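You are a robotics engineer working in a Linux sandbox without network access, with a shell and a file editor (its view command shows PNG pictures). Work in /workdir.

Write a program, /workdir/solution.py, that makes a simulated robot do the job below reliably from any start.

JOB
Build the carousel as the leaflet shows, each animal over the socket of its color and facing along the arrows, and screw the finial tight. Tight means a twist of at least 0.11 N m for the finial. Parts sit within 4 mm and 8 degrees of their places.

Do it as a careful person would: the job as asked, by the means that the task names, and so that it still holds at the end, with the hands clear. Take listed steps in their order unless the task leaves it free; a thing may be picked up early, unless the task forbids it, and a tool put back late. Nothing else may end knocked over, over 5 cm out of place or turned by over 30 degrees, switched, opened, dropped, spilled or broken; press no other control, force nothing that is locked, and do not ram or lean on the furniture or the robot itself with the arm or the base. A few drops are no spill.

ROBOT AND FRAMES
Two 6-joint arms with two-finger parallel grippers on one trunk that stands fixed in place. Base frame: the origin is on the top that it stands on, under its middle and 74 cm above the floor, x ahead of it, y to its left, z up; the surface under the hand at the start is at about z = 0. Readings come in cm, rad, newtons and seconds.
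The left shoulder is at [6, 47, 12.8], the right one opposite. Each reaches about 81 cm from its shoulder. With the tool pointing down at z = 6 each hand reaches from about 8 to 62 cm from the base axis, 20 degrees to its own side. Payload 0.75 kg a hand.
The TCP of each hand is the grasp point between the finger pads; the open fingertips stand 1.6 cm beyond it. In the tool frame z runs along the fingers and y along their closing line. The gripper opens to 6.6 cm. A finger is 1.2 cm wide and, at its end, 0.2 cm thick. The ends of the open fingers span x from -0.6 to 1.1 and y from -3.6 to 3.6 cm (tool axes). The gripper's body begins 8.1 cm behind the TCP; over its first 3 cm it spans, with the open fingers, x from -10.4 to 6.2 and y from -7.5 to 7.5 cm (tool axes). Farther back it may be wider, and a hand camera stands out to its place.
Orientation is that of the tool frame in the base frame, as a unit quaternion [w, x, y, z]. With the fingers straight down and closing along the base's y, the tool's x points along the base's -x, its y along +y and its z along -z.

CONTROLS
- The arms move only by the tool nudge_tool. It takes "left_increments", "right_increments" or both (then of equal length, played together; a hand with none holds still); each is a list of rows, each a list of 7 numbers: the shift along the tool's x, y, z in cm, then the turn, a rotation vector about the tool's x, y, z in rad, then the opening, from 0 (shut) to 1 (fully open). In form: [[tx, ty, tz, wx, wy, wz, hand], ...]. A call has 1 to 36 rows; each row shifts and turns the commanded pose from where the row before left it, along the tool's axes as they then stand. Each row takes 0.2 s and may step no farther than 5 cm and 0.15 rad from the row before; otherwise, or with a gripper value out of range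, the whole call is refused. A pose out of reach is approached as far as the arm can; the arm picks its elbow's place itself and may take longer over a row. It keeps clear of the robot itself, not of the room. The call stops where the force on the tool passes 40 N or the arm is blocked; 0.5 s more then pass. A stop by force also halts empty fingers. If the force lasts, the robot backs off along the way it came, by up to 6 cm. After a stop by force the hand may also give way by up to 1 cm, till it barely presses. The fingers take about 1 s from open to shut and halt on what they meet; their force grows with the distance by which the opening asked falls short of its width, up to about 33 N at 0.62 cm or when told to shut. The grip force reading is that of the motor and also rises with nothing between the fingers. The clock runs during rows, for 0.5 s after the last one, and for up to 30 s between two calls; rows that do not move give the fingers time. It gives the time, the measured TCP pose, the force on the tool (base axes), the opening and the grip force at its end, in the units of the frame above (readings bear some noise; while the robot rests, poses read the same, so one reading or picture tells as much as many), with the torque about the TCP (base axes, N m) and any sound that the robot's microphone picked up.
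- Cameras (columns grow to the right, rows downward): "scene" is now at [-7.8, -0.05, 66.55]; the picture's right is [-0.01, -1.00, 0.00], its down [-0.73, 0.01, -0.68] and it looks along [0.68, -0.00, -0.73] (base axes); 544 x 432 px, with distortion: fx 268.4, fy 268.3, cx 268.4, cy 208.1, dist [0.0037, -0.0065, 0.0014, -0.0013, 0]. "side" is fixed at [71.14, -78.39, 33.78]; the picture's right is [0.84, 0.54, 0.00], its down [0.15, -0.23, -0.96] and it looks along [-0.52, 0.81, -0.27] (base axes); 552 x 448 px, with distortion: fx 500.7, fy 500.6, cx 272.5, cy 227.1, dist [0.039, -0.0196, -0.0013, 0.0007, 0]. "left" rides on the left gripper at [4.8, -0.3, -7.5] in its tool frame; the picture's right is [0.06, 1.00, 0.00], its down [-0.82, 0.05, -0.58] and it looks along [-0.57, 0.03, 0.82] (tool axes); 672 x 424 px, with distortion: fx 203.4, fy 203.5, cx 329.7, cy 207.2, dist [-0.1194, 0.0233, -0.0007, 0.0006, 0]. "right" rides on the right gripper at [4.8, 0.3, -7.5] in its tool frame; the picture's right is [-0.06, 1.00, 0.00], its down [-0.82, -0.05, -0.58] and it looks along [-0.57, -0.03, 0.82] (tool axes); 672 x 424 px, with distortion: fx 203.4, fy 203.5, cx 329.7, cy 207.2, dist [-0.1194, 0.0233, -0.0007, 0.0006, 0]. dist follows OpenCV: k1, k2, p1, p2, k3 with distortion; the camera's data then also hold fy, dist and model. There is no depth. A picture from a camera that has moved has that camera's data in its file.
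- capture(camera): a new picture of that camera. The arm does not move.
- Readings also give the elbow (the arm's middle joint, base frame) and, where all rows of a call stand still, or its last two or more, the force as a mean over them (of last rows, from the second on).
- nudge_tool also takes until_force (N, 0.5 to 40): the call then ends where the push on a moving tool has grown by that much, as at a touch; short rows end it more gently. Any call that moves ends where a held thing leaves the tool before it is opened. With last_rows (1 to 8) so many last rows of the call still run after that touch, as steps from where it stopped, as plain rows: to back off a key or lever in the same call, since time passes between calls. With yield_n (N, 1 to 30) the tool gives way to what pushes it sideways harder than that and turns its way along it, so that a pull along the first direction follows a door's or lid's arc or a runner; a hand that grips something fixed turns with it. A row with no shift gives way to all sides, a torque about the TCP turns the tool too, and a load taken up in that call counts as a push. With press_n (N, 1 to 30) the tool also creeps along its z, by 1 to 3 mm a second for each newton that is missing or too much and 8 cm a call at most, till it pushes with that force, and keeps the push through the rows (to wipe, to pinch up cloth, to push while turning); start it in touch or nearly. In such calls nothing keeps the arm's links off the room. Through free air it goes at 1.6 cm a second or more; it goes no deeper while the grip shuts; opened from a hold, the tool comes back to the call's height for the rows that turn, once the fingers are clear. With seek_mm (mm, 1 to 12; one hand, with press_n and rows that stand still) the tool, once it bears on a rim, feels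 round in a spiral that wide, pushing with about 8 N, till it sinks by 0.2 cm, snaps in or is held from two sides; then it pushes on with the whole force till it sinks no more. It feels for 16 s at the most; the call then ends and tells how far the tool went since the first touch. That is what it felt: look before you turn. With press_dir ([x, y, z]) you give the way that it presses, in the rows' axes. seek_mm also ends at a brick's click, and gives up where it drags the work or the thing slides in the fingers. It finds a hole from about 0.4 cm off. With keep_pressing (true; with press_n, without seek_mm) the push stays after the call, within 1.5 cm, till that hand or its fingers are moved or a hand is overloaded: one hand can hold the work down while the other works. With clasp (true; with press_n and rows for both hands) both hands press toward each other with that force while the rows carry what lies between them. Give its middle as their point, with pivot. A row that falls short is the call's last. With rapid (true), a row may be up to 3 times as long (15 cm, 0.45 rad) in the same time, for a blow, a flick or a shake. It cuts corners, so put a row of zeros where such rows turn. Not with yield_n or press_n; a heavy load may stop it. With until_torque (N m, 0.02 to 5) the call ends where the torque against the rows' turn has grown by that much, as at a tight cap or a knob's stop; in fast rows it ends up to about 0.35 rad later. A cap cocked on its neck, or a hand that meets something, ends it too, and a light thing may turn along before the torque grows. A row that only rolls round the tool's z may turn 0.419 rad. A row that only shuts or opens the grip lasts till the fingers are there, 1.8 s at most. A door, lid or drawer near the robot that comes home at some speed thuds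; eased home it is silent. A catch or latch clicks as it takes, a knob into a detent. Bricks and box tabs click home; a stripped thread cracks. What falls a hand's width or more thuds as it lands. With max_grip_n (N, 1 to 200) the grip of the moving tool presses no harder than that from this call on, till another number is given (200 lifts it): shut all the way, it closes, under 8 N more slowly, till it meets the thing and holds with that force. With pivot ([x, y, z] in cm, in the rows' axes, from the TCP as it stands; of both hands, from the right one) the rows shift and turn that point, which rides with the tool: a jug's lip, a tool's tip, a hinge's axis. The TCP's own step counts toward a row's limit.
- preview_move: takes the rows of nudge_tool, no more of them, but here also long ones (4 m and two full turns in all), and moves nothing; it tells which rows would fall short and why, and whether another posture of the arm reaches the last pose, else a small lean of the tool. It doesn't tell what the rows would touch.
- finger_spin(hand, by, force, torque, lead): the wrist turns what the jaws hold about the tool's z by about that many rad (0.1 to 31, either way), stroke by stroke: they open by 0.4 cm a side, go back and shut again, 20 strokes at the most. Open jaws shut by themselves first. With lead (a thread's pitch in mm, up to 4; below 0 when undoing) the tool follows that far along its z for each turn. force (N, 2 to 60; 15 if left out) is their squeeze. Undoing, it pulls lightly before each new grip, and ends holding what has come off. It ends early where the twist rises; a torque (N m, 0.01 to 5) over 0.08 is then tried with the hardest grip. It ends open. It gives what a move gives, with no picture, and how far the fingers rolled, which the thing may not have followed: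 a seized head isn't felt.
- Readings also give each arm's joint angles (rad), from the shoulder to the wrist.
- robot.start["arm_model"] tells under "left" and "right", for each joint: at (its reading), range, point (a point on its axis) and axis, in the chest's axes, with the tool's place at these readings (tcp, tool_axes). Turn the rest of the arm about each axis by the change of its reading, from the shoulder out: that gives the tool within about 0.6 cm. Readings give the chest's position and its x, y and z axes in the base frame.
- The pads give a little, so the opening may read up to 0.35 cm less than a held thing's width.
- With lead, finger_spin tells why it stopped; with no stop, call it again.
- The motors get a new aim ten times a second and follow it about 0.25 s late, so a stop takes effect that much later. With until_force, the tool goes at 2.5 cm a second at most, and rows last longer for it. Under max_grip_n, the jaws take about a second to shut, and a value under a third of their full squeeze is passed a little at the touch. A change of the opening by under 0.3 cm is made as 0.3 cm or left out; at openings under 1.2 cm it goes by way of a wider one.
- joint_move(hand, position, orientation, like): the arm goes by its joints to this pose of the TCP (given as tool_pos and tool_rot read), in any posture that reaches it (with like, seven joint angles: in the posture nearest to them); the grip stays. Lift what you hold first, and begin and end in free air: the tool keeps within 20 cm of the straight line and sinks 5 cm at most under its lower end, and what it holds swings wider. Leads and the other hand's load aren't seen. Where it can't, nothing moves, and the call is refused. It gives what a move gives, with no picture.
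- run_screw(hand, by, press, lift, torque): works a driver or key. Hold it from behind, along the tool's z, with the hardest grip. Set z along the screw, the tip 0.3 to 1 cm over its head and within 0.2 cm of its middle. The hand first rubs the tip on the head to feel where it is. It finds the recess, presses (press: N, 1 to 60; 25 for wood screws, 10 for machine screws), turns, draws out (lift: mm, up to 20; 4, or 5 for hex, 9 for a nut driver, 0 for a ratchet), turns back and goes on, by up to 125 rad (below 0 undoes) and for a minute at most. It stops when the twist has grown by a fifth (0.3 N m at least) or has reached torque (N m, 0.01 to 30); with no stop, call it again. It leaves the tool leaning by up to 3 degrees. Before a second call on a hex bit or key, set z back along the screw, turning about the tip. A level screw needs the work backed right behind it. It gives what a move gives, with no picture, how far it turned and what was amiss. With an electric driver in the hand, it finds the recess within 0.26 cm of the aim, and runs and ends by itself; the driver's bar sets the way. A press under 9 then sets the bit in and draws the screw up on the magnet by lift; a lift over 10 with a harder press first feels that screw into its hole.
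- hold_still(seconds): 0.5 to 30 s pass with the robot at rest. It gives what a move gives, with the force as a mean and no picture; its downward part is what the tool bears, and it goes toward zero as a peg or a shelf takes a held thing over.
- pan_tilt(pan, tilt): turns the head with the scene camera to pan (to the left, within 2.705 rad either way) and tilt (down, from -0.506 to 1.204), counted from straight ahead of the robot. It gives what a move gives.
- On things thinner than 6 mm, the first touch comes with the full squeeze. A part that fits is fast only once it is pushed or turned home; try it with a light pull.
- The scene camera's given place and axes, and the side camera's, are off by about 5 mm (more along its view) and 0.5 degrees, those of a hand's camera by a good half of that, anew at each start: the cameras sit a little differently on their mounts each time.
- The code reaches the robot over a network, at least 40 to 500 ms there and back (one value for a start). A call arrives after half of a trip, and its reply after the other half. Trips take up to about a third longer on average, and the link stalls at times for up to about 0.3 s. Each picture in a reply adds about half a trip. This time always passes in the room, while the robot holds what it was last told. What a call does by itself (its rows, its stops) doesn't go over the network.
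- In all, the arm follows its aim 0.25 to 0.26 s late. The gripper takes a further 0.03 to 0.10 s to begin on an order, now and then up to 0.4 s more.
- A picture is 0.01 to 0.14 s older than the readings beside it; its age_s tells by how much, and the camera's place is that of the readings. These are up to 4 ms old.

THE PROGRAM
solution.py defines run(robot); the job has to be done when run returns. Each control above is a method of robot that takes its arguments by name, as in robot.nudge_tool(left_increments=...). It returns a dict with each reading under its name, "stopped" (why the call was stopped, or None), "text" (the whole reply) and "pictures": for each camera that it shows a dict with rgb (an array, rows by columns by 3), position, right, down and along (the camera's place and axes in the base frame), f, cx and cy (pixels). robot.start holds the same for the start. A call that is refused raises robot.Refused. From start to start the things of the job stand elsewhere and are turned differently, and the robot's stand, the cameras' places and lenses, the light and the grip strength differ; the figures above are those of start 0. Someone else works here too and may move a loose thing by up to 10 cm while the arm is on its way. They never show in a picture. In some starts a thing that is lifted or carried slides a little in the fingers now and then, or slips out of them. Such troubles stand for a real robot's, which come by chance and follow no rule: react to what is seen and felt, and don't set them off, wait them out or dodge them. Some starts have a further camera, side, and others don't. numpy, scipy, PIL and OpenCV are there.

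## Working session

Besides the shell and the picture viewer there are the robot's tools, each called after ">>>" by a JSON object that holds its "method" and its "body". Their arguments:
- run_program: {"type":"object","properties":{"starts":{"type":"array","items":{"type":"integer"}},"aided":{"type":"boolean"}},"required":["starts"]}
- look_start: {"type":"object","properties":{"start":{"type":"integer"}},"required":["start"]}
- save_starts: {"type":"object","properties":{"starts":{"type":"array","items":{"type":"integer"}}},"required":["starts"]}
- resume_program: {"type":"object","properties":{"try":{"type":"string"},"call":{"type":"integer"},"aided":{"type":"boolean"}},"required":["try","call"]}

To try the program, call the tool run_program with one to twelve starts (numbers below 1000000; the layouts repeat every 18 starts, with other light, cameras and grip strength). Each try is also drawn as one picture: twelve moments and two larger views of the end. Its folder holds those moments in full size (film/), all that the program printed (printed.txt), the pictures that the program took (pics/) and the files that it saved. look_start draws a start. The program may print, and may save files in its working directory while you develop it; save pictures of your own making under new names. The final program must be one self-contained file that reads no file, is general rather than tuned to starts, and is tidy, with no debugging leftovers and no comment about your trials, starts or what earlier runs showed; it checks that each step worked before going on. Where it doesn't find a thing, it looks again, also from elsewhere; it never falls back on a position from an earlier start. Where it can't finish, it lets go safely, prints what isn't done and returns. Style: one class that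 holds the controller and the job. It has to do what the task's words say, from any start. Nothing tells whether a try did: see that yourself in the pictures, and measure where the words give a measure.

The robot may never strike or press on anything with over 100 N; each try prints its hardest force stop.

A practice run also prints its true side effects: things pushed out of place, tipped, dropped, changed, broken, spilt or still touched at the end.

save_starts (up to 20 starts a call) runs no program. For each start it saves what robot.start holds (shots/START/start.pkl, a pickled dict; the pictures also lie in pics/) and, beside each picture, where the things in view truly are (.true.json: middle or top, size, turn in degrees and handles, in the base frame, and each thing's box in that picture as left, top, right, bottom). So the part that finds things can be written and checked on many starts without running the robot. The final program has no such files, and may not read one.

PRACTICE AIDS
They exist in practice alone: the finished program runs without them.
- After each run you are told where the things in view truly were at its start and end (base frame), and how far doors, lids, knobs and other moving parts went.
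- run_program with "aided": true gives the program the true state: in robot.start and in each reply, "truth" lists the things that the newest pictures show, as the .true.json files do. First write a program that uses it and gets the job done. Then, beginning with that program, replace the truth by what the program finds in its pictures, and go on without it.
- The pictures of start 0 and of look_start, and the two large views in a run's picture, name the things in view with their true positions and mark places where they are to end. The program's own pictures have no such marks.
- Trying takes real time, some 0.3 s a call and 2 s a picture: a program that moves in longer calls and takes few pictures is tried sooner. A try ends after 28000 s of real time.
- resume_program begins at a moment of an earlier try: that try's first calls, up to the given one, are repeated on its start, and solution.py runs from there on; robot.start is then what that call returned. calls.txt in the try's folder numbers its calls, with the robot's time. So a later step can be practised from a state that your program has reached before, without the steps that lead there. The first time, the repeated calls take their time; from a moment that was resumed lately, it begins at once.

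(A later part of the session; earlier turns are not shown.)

```bash
cd /workdir; ls; wc -l src/*; cat runs/035_start72/trace.txt | head -150
```

```text
build.py
cal0.pkl
cal3.pkl
cross.pkl
dbg.py
dev
e1.py
e2.py
e3.py
ed.py
fin.pkl
lib0.py
mock0.py
mont.py
o1.txt
o2.txt
o3.txt
pics
pole.pkl
pole_R.pkl
replay.py
runs
shots
solution.py
src
src_024
src_028
src_029
src_031
src_033
src_035
src_bak1
src_bak2
src_ok023
start0
t.py
t1.py
t10.py
t11.py
t12.py
t13.py
t14.py
t15.py
t16.py
t17.py
t18.py
t19.py
t2.py
t20.py
t21.py
t22.py
t23.py
t24.py
t25.py
t26.py
t27.py
t28.py
t29.py
t3.py
t30.py
t31.py
t32.py
t33.py
t34.py
t35.py
t36.py
t37.py
t38.py
t39.py
t4.py
t40.py
t41.py
t42.py
t43.py
t44.py
t45.py
t46.py
t47.py
t48.py
t49.py
t5.py
t50.py
t51.py
t52.py
t53.py
t54.py
t55.py
t56.py
t57.py
t58.py
t59.py
t6.py
t60.py
t61.py
t62.py
t63.py
t64.py
t65.py
t66.py
t67.py
t68.py
t69.py
t7.py
t70.py
t71.py
t72.py
t73.py
t74.py
t75.py
t76.py
t77.py
t78.py
t79.py
t8.py
t80.py
t81.py
t9.py
trace.txt
v
   133 src/a_geom.py
   240 src/b_parts.py
   405 src/c_vision.py
   369 src/d_motion.py
   201 src/e_find.py
   142 src/f_plan.py
   430 src/g_work.py
     8 src/z_run.py
  1928 total
  anchor 1  
  anchor 3  
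-- washer None call 41 t 80.9
 plan left cost 3.6 w 3.2 tilt 45 at [-8.5 12.5 2.0] lean 0 
  feel 54 [1.7 0.8 0.4 -0.2 0.2 -0.1] sh 0.79 w 2.85
-- washer None call 54 t 98.5
  feel 56 [-0.3 0.1 1.2 0.0 -0.3 0.0] sh 0.65 w 2.85
  mouth [-0.6 0.4 -0.0] sh 0.69
  feel 59 [-0.1 -0.0 0.4 -0.0 -0.1 -0.0] sh 0.67 w 2.85
  feel 70 [-0.0 0.0 0.3 -0.0 -0.1 -0.0] sh 0.57 w 2.85
  enter True [-0.4 -1.0 -5.2] [-0.0 -0.7 -10.3]
  release 71 [-0.02 0.04 5.23] F [0 -4 3]
  verify washer [-0.4 -1.1 -3.1 -0.0 0.0 1.4] sh 0.74 cov [0.87 0.68]
-- platform None call 74 t 126.0
 examine 79 platform -> platform [9.0 22.1 1.2] lean 0
 plan left cost 2.7 w 2.8 tilt 45 at [9.0 22.1 1.2] lean 0 
  mouth [-1.0 0.9 -0.0] sh 0.83
Setback: the platform is no longer where it was
-- platform None call 84 t 153.2
 examine 93 platform -> None [9.0 22.1 1.2] lean 0
  anchor 97  
 examine 105 platform -> platform [2.9 17.7 1.2] lean 0
 examine 109 whale -> whale [-5.1 25.6 1.3] lean 0
 plan left cost 2.7 w 2.8 tilt 45 at [2.9 17.7 1.2] lean 0 
  mouth [-1.2 0.8 -0.0] sh 0.74
Setback: the left arm stopped: stopped in row 5 (left hand): the held thing left the tool; the commanded pose is now the measured one
  anchor 126  
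-- platform None call 127 t 216.3
 examine 132 platform -> platform [2.9 17.9 1.2] lean 0
 plan left cost 2.7 w 2.8 tilt 45 at [2.9 17.9 1.2] lean 0 
  mouth [-0.7 0.7 -0.0] sh 0.85
  feel 144 [-3.8 1.0 1.8 -4.7 0.9 5.3] sh 0.58 w 2.73
-- platform None call 144 t 243.4
  feel 146 [-0.3 0.2 -0.1 0.2 0.1 0.0] sh 0.77 w 2.73
  feel 148 [-0.0 0.0 -0.1 0.0 0.0 0.0] sh 0.77 w 2.73
  feel 165 [0.1 -0.0 -0.1 0.1 -4.9 -0.2] sh 0.75 w 2.73
  enter True [0.1 -1.7 -0.7] [-0.3 -0.2 -5.8] [0.1 -0.2 -7.1] [-1.0 1.1 -7.1] [-1.1 0.6 -11.2]
  release 166 [-0.01 -0.16 10.87] F [-2 3 4]
  platform [-0.6 0.1 -0.9] 
  verify platform [-0.0 0.0 0.8 -0.5 -0.0 0.1] sh 0.88 cov [0.72 0.92]
-- teal drum None call 169 t 282.8
 examine 174 teal drum -> teal drum [17.2 -2.4 1.3] lean 0
 examine 178 yellow drum -> yellow drum [15.3 -6.9 1.3] lean 0
 plan left cost 2.4 w 3.0 tilt 45 at [17.2 -2.4 1.3] lean 0 
  feel 190 [-0.1 0.9 0.5 0.1 0.4 0.2] sh 0.86 w 2.67
-- teal drum None call 190 t 305.9
  feel 192 [-0.2 0.1 0.4 0.2 -0.1 0.2] sh 0.89 w 2.67
  mouth [-0.1 -0.7 0.0] sh 0.56
  feel 196 [-0.0 0.0 0.1 0.1 -0.0 0.2] sh 0.89 w 2.67
  feel 206 [0.2 -0.0 -0.3 0.1 0.1 0.1] sh 0.93 w 2.67
  enter True [0.0 -0.2 -6.5] [0.3 -0.2 -8.3] [0.4 -0.4 -5.5] [0.4 -0.2 -12.1]
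  release 207 [-0.08 -0.26 7.07] F [-1 2 5]
  verify teal drum [2.2 -1.9 -0.5 0.2 -0.6 -1.5] sh 0.90 cov [0.67 0.89]
-- yellow drum None call 210 t 332.6
 plan left cost 1.7 w 3.0 tilt 45 at [15.3 -6.9 1.3] lean 0 
  feel 221 [-0.8 1.0 0.4 0.3 0.4 0.3] sh 0.92 w 2.88
-- yellow drum None call 221 t 345.6
  feel 223 [-0.2 0.1 0.2 0.1 -0.3 0.1] sh 0.91 w 2.88
  mouth [-1.0 -1.2 0.0] sh 0.79
  feel 225 [0.0 -0.0 -0.0 0.1 0.0 0.0] sh 0.88 w 2.88
  feel 239 [0.0 0.1 -0.0 0.0 0.0 -0.0] sh 0.90 w 2.88
  enter True [-0.3 -1.2 -7.3] [-0.2 -1.3 -7.8] [0.1 -0.2 -9.8] [0.2 -0.5 -11.7]
  release 240 [-0.06 -0.24 10.64] F [-1 1 5]
  verify yellow drum [1.2 -1.2 1.0 0.4 0.1 -1.2] sh 0.84 cov [0.40 0.99]
-- pole blue call 243 t 376.3
 examine 250 rabbit -> rabbit [-10.0 35.1 1.3] lean 0
 plan left cost 1.0 w 0.8 tilt 45 at [-5.5 36.5 1.2] lean 0 
  anchor 251  
  feel 261 [-6.8 0.3 5.7 0.0 1.7 0.0] sh 0.54 w 0.66
-- pole blue call 261 t 400.2
  feel 263 [-0.2 0.4 -0.1 -0.1 0.4 -0.1] sh 0.55 w 0.66
  platform [-0.1 -0.2 -2.1] 
  mouth [-0.3 -0.0 -0.0] sh 0.71
  feel 269 [-0.1 0.1 -0.0 0.0 0.0 0.0] sh 0.60 w 0.66
  feel 277 [0.0 0.0 0.0 -0.1 0.1 -0.1] sh 0.63 w 0.66
  enter True [0.4 2.8 -6.3] [-0.3 2.5 -10.1]
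  release 278 [5.92 -0.39 5.00] F [9 -6 2]
  platform [-3.6 -0.7 -1.5] 
  verify pole [-0.0 0.0 0.0 0.0 0.0 0.0] sh 0.00 cov [0.49 0.00]
  platform [-3.3 -0.6 -0.5] 
  verify pole [-0.4 0.5 -0.0 -0.0 -0.0 0.0] sh 0.05 cov [0.73 0.86]
  platform [-3.6 -2.2 -1.7] 
  verify pole [0.1 0.1 0.0 0.1 -0.2 0.0] sh 0.04 cov [0.72 0.89]
 examine 293 pole -> None [5.6 -0.5 4.6] lean 0
Setback: the pole does not show in its place
-- pole blue call 294 t 454.2
 examine 301 pole -> None [-12.7 19.7 0.4] lean 90
 examine 307 pole -> None [-6.5 -5.1 1.6] lean 90
 examine 315 pole -> pole [19.9 0.6 0.8] lean 90
Setback: no way to take the pole to its place
-- pole blue call 316 t 500.9
Setback: no way to take the pole to its place
-- pole blue call 318 t 503.3
Setback: no way to take the pole to its place
-- pole blue call 320 t 505.9
Setback: no way to take the pole to its place
-- pole blue call 322 t 508.3
Setback: no way to take the pole to its place
-- pole blue call 324 t 510.8
Setback: no way to take the pole to its place
-- pole blue call 326 t 513.2
Setback: no way to take the pole to its place
-- pole blue call 328 t 515.8
Setback: no way to take the pole to its place
-- pole blue call 329 t 515.8
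Setback: no way to take the pole to its place
-- pole blue call 330 t 515.8
Setback: no way to take the pole to its place
-- pole blue call 331 t 515.8
Setback: no way to take the pole to its place
-- pole blue call 332 t 515.8
Setback: no way to take the pole to its place
-- pole blue call 333 t 515.8
Setback: no way to take the pole to its place
-- pole blue call 334 t 515.8
Setback: no way to take the pole to its place
-- pole blue call 335 t 515.8
Setback: no way to take the pole to its place
-- pole blue call 336 t 515.8
Setback: no way to take the pole to its place
-- pole blue call 337 t 515.8
Setback: no way to take the pole to its place
-- pole blue call 338 t 515.8
Setback: no way to take the pole to its place
-- end call 339 t 515.8
  anchor 340  
Not done: the pole at the blue socket
Not done: the pole at the pink socket
Not done: the pole at the green socket
Not done: the pole at the yellow socket
Not done: the short bead at the yellow socket
Not done: the short bead at the pink socket
Not done: the long bead at the green socket
Not done: the long bead at the blue socket
Not done: the rabbit at the pink socket
Not done: the duck at the yellow socket
Not done: the snail at the green socket
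Not done: the whale at the blue socket
Not done: the canopy
Not done: the crown ring
Not done: the finial
Not done: screwing the finial tight
calls 341 clock 536.4 cpu 59
```

```bash
cd /workdir; cat src/g_work.py
```

```text
    # ---- handling the parts

    def grasp(self, thing, move):
        """Checks from just above that a part is still where it was, and grips it."""
        arm, shape = move.arm, thing.shape
        self.shunned.append(move.pose @ inverse(move.hold))
        self.travel(arm, self.solve(arm, shift(5 * UP) @ self.shunned[-1])[0], opening=min(WIDEST, move.width + 2 * SLACK))
        view = self.mask(self.look(arm), thing)
        pose, share = best_fit(view, shape, shift(2.2 * NEARBY) @ move.pose, [0.3, 0.3, 0.05, 0.004, 0.004, 0.02], (8, 5, 3, 2, 2))
        if share < 0.35:
            thing.sure = False
            raise Setback(f"the {shape.name} is no longer where it was")
        tool = pose @ inverse(move.hold)
        way = UP - tool[:3, 1] * tool[2, 1]  # upward, yet midway between the fingers
        height = np.clip(carry(pose, shape.corners)[:, 2].max() + 0.4 - spot_of(tool, FINGER[-1, 0] * UP)[2], 2, 4.5)
        arm.opening = min(WIDEST, move.width + SLACK)
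        self.slide(arm, shift(height * way / way[2]) @ tool, speed=2, tolerance=0.2)
        self.slide(arm, tool, tolerance=0.13)
        self.grip(arm, 0)
        if abs(arm.width - move.width) > 0.65 or arm.width < EMPTY:
            self.grip(arm, max(move.width, arm.width) + SLACK)
            thing.sure = False
            raise Setback(f"the fingers have missed the {shape.name}")
        miss = untwist(inverse(self.tool(arm)) @ tool)
        arm.load, arm.hold, arm.held = thing, twist(miss * [1, 0, 1, 0, 1, 0]) @ move.hold, move.width
        arm.share, arm.tries, arm.dabs = 1.0, 0, []

    def pick(self, thing, move):
        self.grasp(thing, move)
        self.rise(move.arm, 5)
        self.feel(move.arm)
        self.shunned.pop()

    def check_load(self, arm):
        """Opens fingers that have lost their part, since they may have shut on a rod instead."""
        thing = arm.load
        if thing and arm.width < min(1.0, arm.held - 0.55):
            thing.pose, thing.sure, arm.load = shift([*self.tip(arm)[:2], 3.0]), False, None
            self.grip(arm, 2 * SLACK)
            raise Setback(f"the {thing.shape.name} has slipped out of the hand")

    def feel(self, arm):
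        """Measures how the part sits in the hand; returns the view, with the part masked."""
        self.check_load(arm)
        shape, view = arm.load.shape, self.look(arm)
        pads, large = view.tool @ shift([0.35, 0, 1]), shape.radius > 5
        slips = [twist([x, 0, z, 0, angle, 0]) for x, z, angle in SLIPS if abs(angle) <= shape.swing]
        guesses = pads @ np.array(slips) @ inverse(pads) @ view.tool @ arm.hold
        if shape is POLE:  # a turned guess would take a finger's shadow for its end
            guesses = guesses[0] @ shift(np.outer((0, -0.4, 0.4, -0.8), UP))
        if shape is PLATFORM:
            guesses = np.array([turn_to_sockets([view], pose) for pose in guesses])
        spread = [0.15, 0.05, 0.1, 0.01 + 0.01 * large, 0.015 if shape is WASHER else 0.04, 0.01 + 0.01 * large]
        pose, arm.share = best_fit(view, shape, guesses, spread, (14, 8, 5, 3, 2, 2) if large else (8, 5, 3, 2, 2),
                                   pads, enough=min(0.7, 0.85 * arm.share))
        arm.hold = inverse(view.tool) @ pose
        view.free &= ~widen(silhouette(view, shape.pieces, pose), 3)
        return view

    def release(self, arm):
        """Lets go where the hand is, and rises."""
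        if arm.load:
            arm.load.pose = self.tool(arm) @ arm.hold
        self.grip(arm, max(arm.held, arm.width) + SLACK)
        arm.load = None
        with suppress(Setback):
            self.rise(arm, 4)

    def put(self, arm, rests=None):
        """Sets the held part down: in a given resting pose, else where it was or wherever there is room."""
        thing, solids, extra = arm.load, self.solids(arm.load, floors=False), [0.0]
        if rests is None:
            rests, extra = self.rests(thing, solids)
            if thing.shape is not POLE and length(thing.pose[:2, 3]) > BASE.radius + 1:
                rests, extra = np.array([*rests, thing.pose]), [*extra, 1.0 + 5 * (lean_of(thing.pose) > 0.1)]
        poses = (rests[:, None] @ twins(thing.shape)).reshape(-1, 4, 4)
        tools = poses @ inverse(arm.hold)
        joints, costs = self.stretch(arm, tools, 5.0)
        usable = np.isfinite(costs) & (tools[:, 2, 2] < -0.3)
        if not usable.any():
            raise Setback(f"no place to set the {thing.shape.name} down")
        lifts = np.maximum(0, 0.05 - self.clearance(arm, joints, hand_balls(arm.held + SLACK), solids + FLOORS))
        costs += np.repeat(extra, len(twins(thing.shape))) + 4 * tools[:, 2, 1] ** 2 + 20 * lifts
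        costs[usable] += np.minimum(self.crowding(arm, joints[usable], np.full(usable.sum(), arm.held), solids), 20)
        best = np.where(usable, costs, np.inf).argmin()
        rest = shift(lifts[best] * UP) @ poses[best]
        self.travel(arm, self.solve(arm, shift(5 * UP) @ rest @ inverse(arm.hold))[0])
        self.feel(arm)
        tool = rest @ inverse(arm.hold)
        with suppress(Setback):
            self.slide(arm, shift(UP) @ tool, tolerance=0.3)
            self.glide(arm, self.line(arm, shift(-0.15 * UP) @ tool), speed=0.5, free=False)
        self.release(arm)
        thing.pose = poses[best]
        self.examine(thing)

    # ---- threading a part

    def lookout(self, arm, entry, mouth):
        """Joint angles near a tool pose from which the mouth shows past the held part and the fingers."""
        view, solids = arm.view, self.solids(arm.load)
        hand = view.pose @ inverse(arm.mount)
        free = ~widen(silhouette(view, finger_pieces(arm.width), hand) | silhouette(view, arm.load.shape.pieces, hand @ arm.hold), 6)
        spans, angles = np.array(list(product(np.arange(0, 16, 0.5), np.arange(-180, 180, 20) * DEG))).T
        steps = spot_of(turn(Z, heading(entry[:3, 0]) + angles), (1, 0, 0)) * spans[:, None]
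        tools = shift(steps + 1.3 * UP) @ entry
        joints, room = self.solve(arm, tools)
        shown = read_mask(free, pixels(view, carry(inverse(tools @ arm.mount), lathe([(0.9, 0)], mouth, 8)))).all(1)
        usable = shown & (room > 0.02) & (np.abs(joints - self.solve(arm, entry)[0]).max(1) < 0.7)
        costs = spans[usable] + 5 * np.maximum(0, 1.5 - self.clearance(arm, joints[usable], self.bulk(arm), solids))
        for k in np.flatnonzero(usable)[costs.argsort(kind="stable")]:
            way = self.line(arm, shift(1.3 * UP) @ entry, tools[k], joints[k])
            ray = mouth + np.linspace(0.25, 0.9, 12)[:, None] * (spot_of(tools[k], arm.mount[:3, 3]) - mouth)
            if self.clearance(arm, np.vstack([joints[k], way]), self.bulk(arm), solids).min() > 0.5 and distance(solids, ray).min() > 0.5:
                return joints[k]
        return self.solve(arm, shift(1.3 * UP) @ entry)[0]

    def sight_mouth(self, view, station):
        """Where the top of the mast, of a pole or of a socket is, as seen in a view, and how well it shows."""
        if station.shape is FINIAL:
            shape, pose = RING, self.seated(RING).pose
        elif station.socket is None:
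            shape, pose = MAST_TIP if station.shape in (CANOPY, RING) else MAST, np.eye(4)
        elif station.shape is POLE:
            shape, pose = SOCKETS[station.socket], shift(station.mouth - SOCKET_TOP * UP)
        else:
            shape, pose = POLE, shift(station.mouth - POLE.height * UP)
        if shape is not RING:
            view.free &= silhouette(view, [lathe([(1.7, -0.6), (1.7, 0)], station.mouth)], np.eye(4))
        guesses = shift(3.3 * NEARBY) @ pose
        found, share = best_fit(view, shape, guesses, [0.3, 0.3, 0.1 if shape is RING else 1e-3, 1e-4, 1e-4, 1e-4], enough=0.85)
        return station.mouth + found[:3, 3] - pose[:3, 3], share

    def tip(self, arm, joints=None):
        """The lower end of the held part's bore."""
        return spot_of(self.tool(arm, joints), arm.hold[:3, 3])

    def slopes(self, arm):
        """How the held part's lower end moves with each joint."""
        return (self.tip(arm, arm.joints + 1e-4 * np.eye(6)) - self.tip(arm)).T / 1e-4

    def center(self, arm, mouth):
        """Uses the wrist, which moves finest, to bring the part where the shoulder alone will lower it onto the mouth."""
        for _ in range(4):
            slopes = self.slopes(arm)[:, [1, 3, 4]]
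            change = np.clip(np.linalg.lstsq(slopes, mouth - self.tip(arm), rcond=1e-3)[0][1:], -0.08, 0.08)
            if length(slopes[:2, 1:] @ change) < 0.05:
                break
            moving = np.r_[0, 0, 0, np.abs(slopes[:2, 1:] * change).max(0) > 0.025, 0]
            goal = arm.joints + moving * np.r_[0, 0, 0, change, 0]
            self.glide(arm, [goal + moving * np.r_[0, 0, 0, 0.012 * np.sign(slopes[2, 1:]), 0], goal], speed=0.3)

    def nod(self, arm, heights, free):
        """Brings the part's lower end to one height after the other, by the shoulder alone."""
        changes = (np.array(heights) - self.tip(arm)[2]) / self.slopes(arm)[2, 1]
        self.glide(arm, arm.joints + np.outer(changes, np.eye(6)[1]), speed=0.3, free=free)

    def dab(self, arm, mouth):
        """Lowers the part where the mouth most likely is, judging by its sighting and by the dabs so far."""
        odds = (1 + (length(AROUND) / 0.2) ** 2) ** -2
        for spot, partway in arm.dabs:
            near = np.exp(-(length((mouth + AROUND - spot)[..., :2]) / 0.13) ** 2)
            odds *= (0.02 + near ** 0.4) * (1 - 0.6 * near ** 3) if partway else 1 - 0.85 * near
        self.center(arm, mouth + AROUND.reshape(-1, 3)[cv2.GaussianBlur(odds, (0, 0), 2).argmax()])
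        self.nod(arm, [mouth[2] - 0.6], free=False)
        arm.dabs.append((self.tip(arm), self.tip(arm)[2] < mouth[2] - 0.3))

    def enter(self, arm, mouth, count):
        """Dabs the part at the mouth until it goes in."""
        width, hold = arm.width, arm.hold
        for _ in range(count):
            self.dab(arm, mouth)
            if arm.dabs[-1][1]:
                self.nod(arm, [mouth[2] - 1.15], free=False)
                if self.tip(arm)[2] < mouth[2] - 0.85:
                    self.feel(arm)
                    way, lean = self.tip(arm) - mouth, lean_of(self.tool(arm) @ arm.hold)
                    tipped = arm.load.shape is WASHER and length(arm.hold[:3, 3] - hold[:3, 3]) > 0.15
                    if way[2] < -0.7 and length(way[:2]) < 0.7 and lean < 12 * DEG and abs(arm.width - width) < 0.2 and not tipped:
                        return True
                    arm.dabs.pop()
                    return False
            self.nod(arm, self.tip(arm)[2] + np.array([1.1, 0.6]), free=True)
        return False

    def catch_thread(self, arm, mouth, count):
        """Sets the finial on the mast and gives it a first turn, until it holds against a light pull."""
        start = self.tool(arm)
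        for _ in range(count):
            self.dab(arm, mouth)
            axis, doubtful = shift(self.tip(arm)), self.tip(arm)[2] > mouth[2] + 0.4
            turns = turn(Z, np.linspace(0, -FIRST_TURN, 9)[1:])
            self.glide(arm, self.solve(arm, axis @ turns @ inverse(axis) @ shift(-0.2 * UP) @ self.tool(arm))[0], free=False)
            height = self.tip(arm)[2]
            self.nod(arm, [height + 0.9], free=False)
            rise = self.tip(arm)[2] - height
            if rise < 0.35 and (doubtful or rise > 0.15):
                self.nod(arm, [height + 1.5], free=False)
            if self.tip(arm)[2] < height + 0.35:
                return True
            self.slide(arm, shift(0.5 * UP) @ start)
            self.slide(arm, start, tolerance=0.2)
        return False

    def best_entry(self, arm, station, hold, width, thing):
        """The best seat for a held part, the tool's pose at the mouth, and how deep the hand can follow; or None."""
        entries = shift(station.depth * UP) @ station.seats @ inverse(hold)
        costs, depths = self.lowering_costs(arm, station, entries, np.full(len(entries), width), self.solids(thing, floors=False))
        best = (costs + station.costs).argmin()
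        return (best, entries[best], depths[best]) if np.isfinite(costs[best]) else None

    def sight_mast(self, thing, station, move):
        """Sights the mast with the empty hand from where it will thread a part that hides the mast."""
        arm = move.arm
        entry = self.best_entry(arm, station, move.hold, move.width, thing)[1]
        self.travel(arm, self.solve(arm, shift(UP) @ entry)[0], margin=1.5, opening=WIDEST)
        mouth, share = self.sight_mouth(self.look(arm), station)
        arm.mast = mouth if share > 0.4 else station.mouth

    def insert(self, arm, shape, socket):
        """Threads the held part, lowers it and lets go."""
        thing, station = arm.load, self.station(shape, socket)
        choice = self.best_entry(arm, station, arm.hold, arm.held, thing)
        if choice is None or arm.tries >= (1 if shape is FINIAL else len(DABS)):
            return self.put(arm)
        (best, planned, depth), mouth = choice, arm.mast
        count, arm.tries = DABS[arm.tries], arm.tries + 1
        if shape.radius > 5:
            self.travel(arm, self.solve(arm, shift(2.5 * UP) @ planned)[0], margin=1.5)
        else:
            self.travel(arm, self.lookout(arm, planned, station.mouth), margin=1.5)
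        view = self.feel(arm)
        if socket:
            self.track_platform(view)
            station = self.station(shape, socket)
        if length(untwist(inverse(planned) @ station.seats[best] @ inverse(arm.hold))[3:]) > 10 * DEG:
            return None
        if shape.radius < 5:
            mouth, share = self.sight_mouth(view, station)
            if share < 0.25 and socket and shape is not POLE:
                return self.verify(self.seated(POLE, socket))
        entry = shift(mouth - station.seats[best, :3, 3]) @ station.seats[best]
        self.slide(arm, shift(1.3 * UP) @ entry @ inverse(arm.hold), tolerance=0.3)
        self.feel(arm)
        self.slide(arm, shift(0.7 * UP) @ entry @ inverse(arm.hold), tolerance=0.2)
        if not (self.catch_thread if shape is FINIAL else self.enter)(arm, mouth, count):
            raise Setback(f"the {shape.name} does not go in")
        if shape is not FINIAL:
            drift = (station.mouth - mouth) * (socket is not None and shape is not POLE) * depth / (POLE.height - 1.4)
            with suppress(Setback):
                self.glide(arm, self.line(arm, shift(drift - (depth - 0.05) * UP) @ entry @ inverse(arm.hold)), speed=0.8, free=False)
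        self.release(arm)
        thing.pose, thing.seated, thing.socket = entry if shape is FINIAL else station.seats[best], True, socket
        return self.verify(thing, self.look(arm))

    # ---- checking and mending

    def verify(self, thing, *views):
        """Checks that a part sits in its place, looking from further sides if need be."""
        shape = thing.shape
        for view in chain(views, self.views_of(thing, 2)):
            if thing.socket or shape is PLATFORM:
                self.track_platform(view)
            pose, share = fit_pose([self.mask(view, thing)], shape, thing.pose, [0.2, 0.2, 0.3, 0.02, 0.02, 0.15])
            visible, painted = coverage(view, shape, pose)
            if share > 0.45 and visible > 0.2 and painted > 0.45 and sits(shape, pose, thing.pose):
                return
        for other in self.things:
            if other is thing or shape is POLE and other.seated and other.socket == thing.socket:
                other.seated = other.sure = False
        self.examine(thing)
        raise Setback(f"the {shape.name} does not show in its place")

    def adjust(self, thing, station):
        """Accepts a part that is found on its rod; if it is stuck or turned there, sets it right first."""
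        shape, seat = thing.shape, station.seats[0]
        if shape is PLATFORM or shape is FINIAL:
            seat = shift([0, 0, thing.pose[2, 3] if shape is FINIAL else seat[2, 3]]) @ turn(Z, heading(thing.pose[:3, 0]))
        amiss = not sits(shape, thing.pose, seat)
        if amiss:
            self.straighten(thing, shift(max(0, misplacement(shape, thing.pose, seat)[1] - 1.5) * UP) @ seat)
        thing.pose, thing.seated, thing.socket = seat, True, station.socket
        if amiss:
            self.verify(thing)

    def straighten(self, thing, goal):
        """Grips a part and moves it along and about its rod to a pose."""
        shape, holds, solids = thing.shape, holds_of(thing.shape.name), self.solids(thing, floors=False)
        costs, turned = map(np.array, zip(*(self.rest_costs(arm, shape, np.array([thing.pose, goal]), solids) for arm in self.arms)))
        side, hold = np.unravel_index(costs.sum(1).argmin(), costs[:, 0].shape)
        if np.isinf(costs[side, :, hold].sum()):
            raise Setback(f"no way to reach the {shape.name}")
        arm, pose = self.arms[side], thing.pose @ twins(shape)[turned[side, 0, hold]]
        self.grasp(thing, SimpleNamespace(arm=arm, hold=holds.poses[hold], width=holds.widths[hold], pose=pose))
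        with suppress(Setback):
            self.feel(arm)
            now, goals = self.tool(arm) @ arm.hold, goal @ twins(shape)
            goal = goals[np.sum(goals[:, :3, :3] * now[:3, :3], (1, 2)).argmax()]
            goal[:2, 3] = now[:2, 3]
            self.glide(arm, self.line(arm, goal @ inverse(arm.hold)), speed=0.5, free=False)
        self.release(arm)

    # ---- screwing the finial down

    def strokes(self):
        """The arm, and the tool's attitudes along the longest stroke that turns the finial down."""
        options = []
        for arm, tilt in product(self.arms, (15, 22, 30)):
            attitudes = aim(self.bearing(arm, (0, 0)) + np.linspace(55, -55, 12) * DEG, tilt * DEG, 0) @ shift([-0.35, 0, -1])
            usable = self.stretch(arm, shift((MAST_TOP + 0.4) * UP) @ attitudes, 3.5)[1] < STRAINED
            options.append((usable.sum() - tilt / 3 - arm.parked, arm, attitudes[usable]))
        return max(options, key=lambda option: (len(option[2]) > 3, option[0]))[1:]

    def sight_finial(self, arm):
        """Measures where the finial is; returns the gap between it and the ring."""
        view, finial, ring = self.look(arm), self.seated(FINIAL), self.seated(RING)
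        pose, score = best_fit(view, FINIAL, shift(np.outer((0, -0.4, 0.4), UP)) @ finial.pose, [0.3, 0.3, 0.2, 1e-3, 1e-3, 1e-3], enough=0.5)
        if score < 0.35:
            self.rise(arm, 4)
            self.verify(finial)
            raise Setback("the finial does not show well")
        finial.pose = pose
        view.free &= ~widen(silhouette(view, FINIAL.pieces, pose), 3)
        under = fit_pose([view], RING, shift([*pose[:2, 3], ring.pose[2, 3]]), [0.04, 0.04, 0.3, 1e-3, 1e-3, 1e-3])[0]
        return pose[2, 3] - under[2, 3] - RING.height

    def stroke(self, arm, attitudes, **options):
        """Grips the finial, turns it and goes back with open fingers; tells whether its twist has stopped the hand."""
        tools, opening, stopped = shift(self.seated(FINIAL).pose[:3, 3] + 1.4 * UP) @ attitudes, arm.opening, False
        path = self.solve(arm, tools)[0]
        self.slide(arm, tools[0], tolerance=0.12)
        self.grip(arm, 0, max_grip_n=20)
        try:
            self.glide(arm, self.solve(arm, shift(-0.2 * UP) @ tools[1:])[0], speed=1.5, free=False, **options)
        except Setback as stop:
            stopped = "torque" in str(stop)
        self.grip(arm, opening, max_grip_n=200)
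        self.glide(arm, path[np.abs(path[:, 5] - arm.joints[5]).argmin()::-1], speed=2)
        return stopped

    def tighten(self):
        """Turns the finial down on the ring until its twist has stopped the hand twice.

        The hand springs back after such a stop, so a short plain stroke comes last; the light grip limits its twist.
        """
        (arm, attitudes), stops = self.strokes(), 0
        above = shift(self.seated(FINIAL).pose[:3, 3] + 3.9 * UP) @ attitudes[0]
        self.travel(arm, self.solve(arm, above)[0], margin=1.0, opening=FINIAL.grips[0][0] + SLACK)
        for _ in range(500 // len(attitudes)):
            self.sight_finial(arm)
            if stops == 2:
                self.stroke(arm, attitudes[:4])
                break
            stops = stops + 1 if self.stroke(arm, attitudes, until_torque=TWIST) else 0
        gap = self.sight_finial(arm)
        self.rise(arm, 4)
        if stops < 2 or gap > 0.35:
            raise Setback("the finial is not tight on the ring")
        self.tight = True

    # ---- the job

    def undone(self):
        return [(shape, socket) for shape, socket in STEPS
                if not any(thing.seated and thing.shape is shape and thing.socket == socket for thing in self.things)]

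    def advance(self, shape, socket):
        """Takes the part of a step one move nearer to its place."""
        for arm in self.arms:
            if arm.load:
                self.check_load(arm)
                return self.insert(arm, shape, socket) if arm.load.shape is shape else self.put(arm)
        if shape is CANOPY:
            for thing in self.things:
                if thing.seated and not thing.shape.rounded:
                    self.verify(thing)
        station = self.station(shape, socket)
        thing = self.find(station)
        aside, above, _ = misplacement(shape, thing.pose, station.seats[0])
        if aside < 0.9 and -0.6 < above < station.depth + 0.4 and abs(thing.pose[2, 2]) > (0.99 if shape is FINIAL else 0.9):
            return self.adjust(thing, station)
        move = self.plan(thing, station)
        if shape.radius > 5 and move.rest is None:
            self.sight_mast(thing, station, move)
        self.pick(thing, move)
        return None if move.rest is None else self.put(move.arm, move.rest[None])

    def attempt(self, action, *arguments):
        """Runs an action; after a setback, draws the hands back a little. Tells whether it went through."""
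        try:
            action(*arguments)
            return True
        except (Setback, self.robot.Refused) as setback:
            print("Setback:", setback)
        for arm in self.arms:
            with suppress(Setback, self.robot.Refused):
                if arm.load:
                    self.grip(arm, 0)
                    self.check_load(arm)
            with suppress(Setback, self.robot.Refused):
                if not arm.parked:
                    self.rise(arm, 2.5)
        return False

    def build(self):
        """Works through the leaflet's steps, with a limited number of moves for each."""
        moves = Counter()
        if not any(self.attempt(self.prepare) for _ in range(3)):
            return
        while not self.tight and max(moves.values(), default=0) < MOVES:
            if steps := self.undone():
                shape, socket = steps[0]
                moves[shape.name, socket] += 1
                self.attempt(self.advance, shape, socket)
            else:
                moves["tightening"] += MOVES / 4
                self.attempt(self.tighten)

    def finish(self):
        """Sets down what the hands still hold, clears them away and tells what is not done."""
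        for arm in self.arms:
            for action in (self.put, self.put, self.release):
                if arm.load:
                    self.attempt(action, arm)
        for arm in self.arms * 3:
            if not arm.parked:
                self.attempt(self.park, arm)
        for shape, socket in self.undone():
            print(f"Not done: the {shape.name}" + (f" at the {socket} socket" if socket else ""))
        print("The carousel is built, and the finial is tight." if self.tight else "Not done: screwing the finial tight")
```

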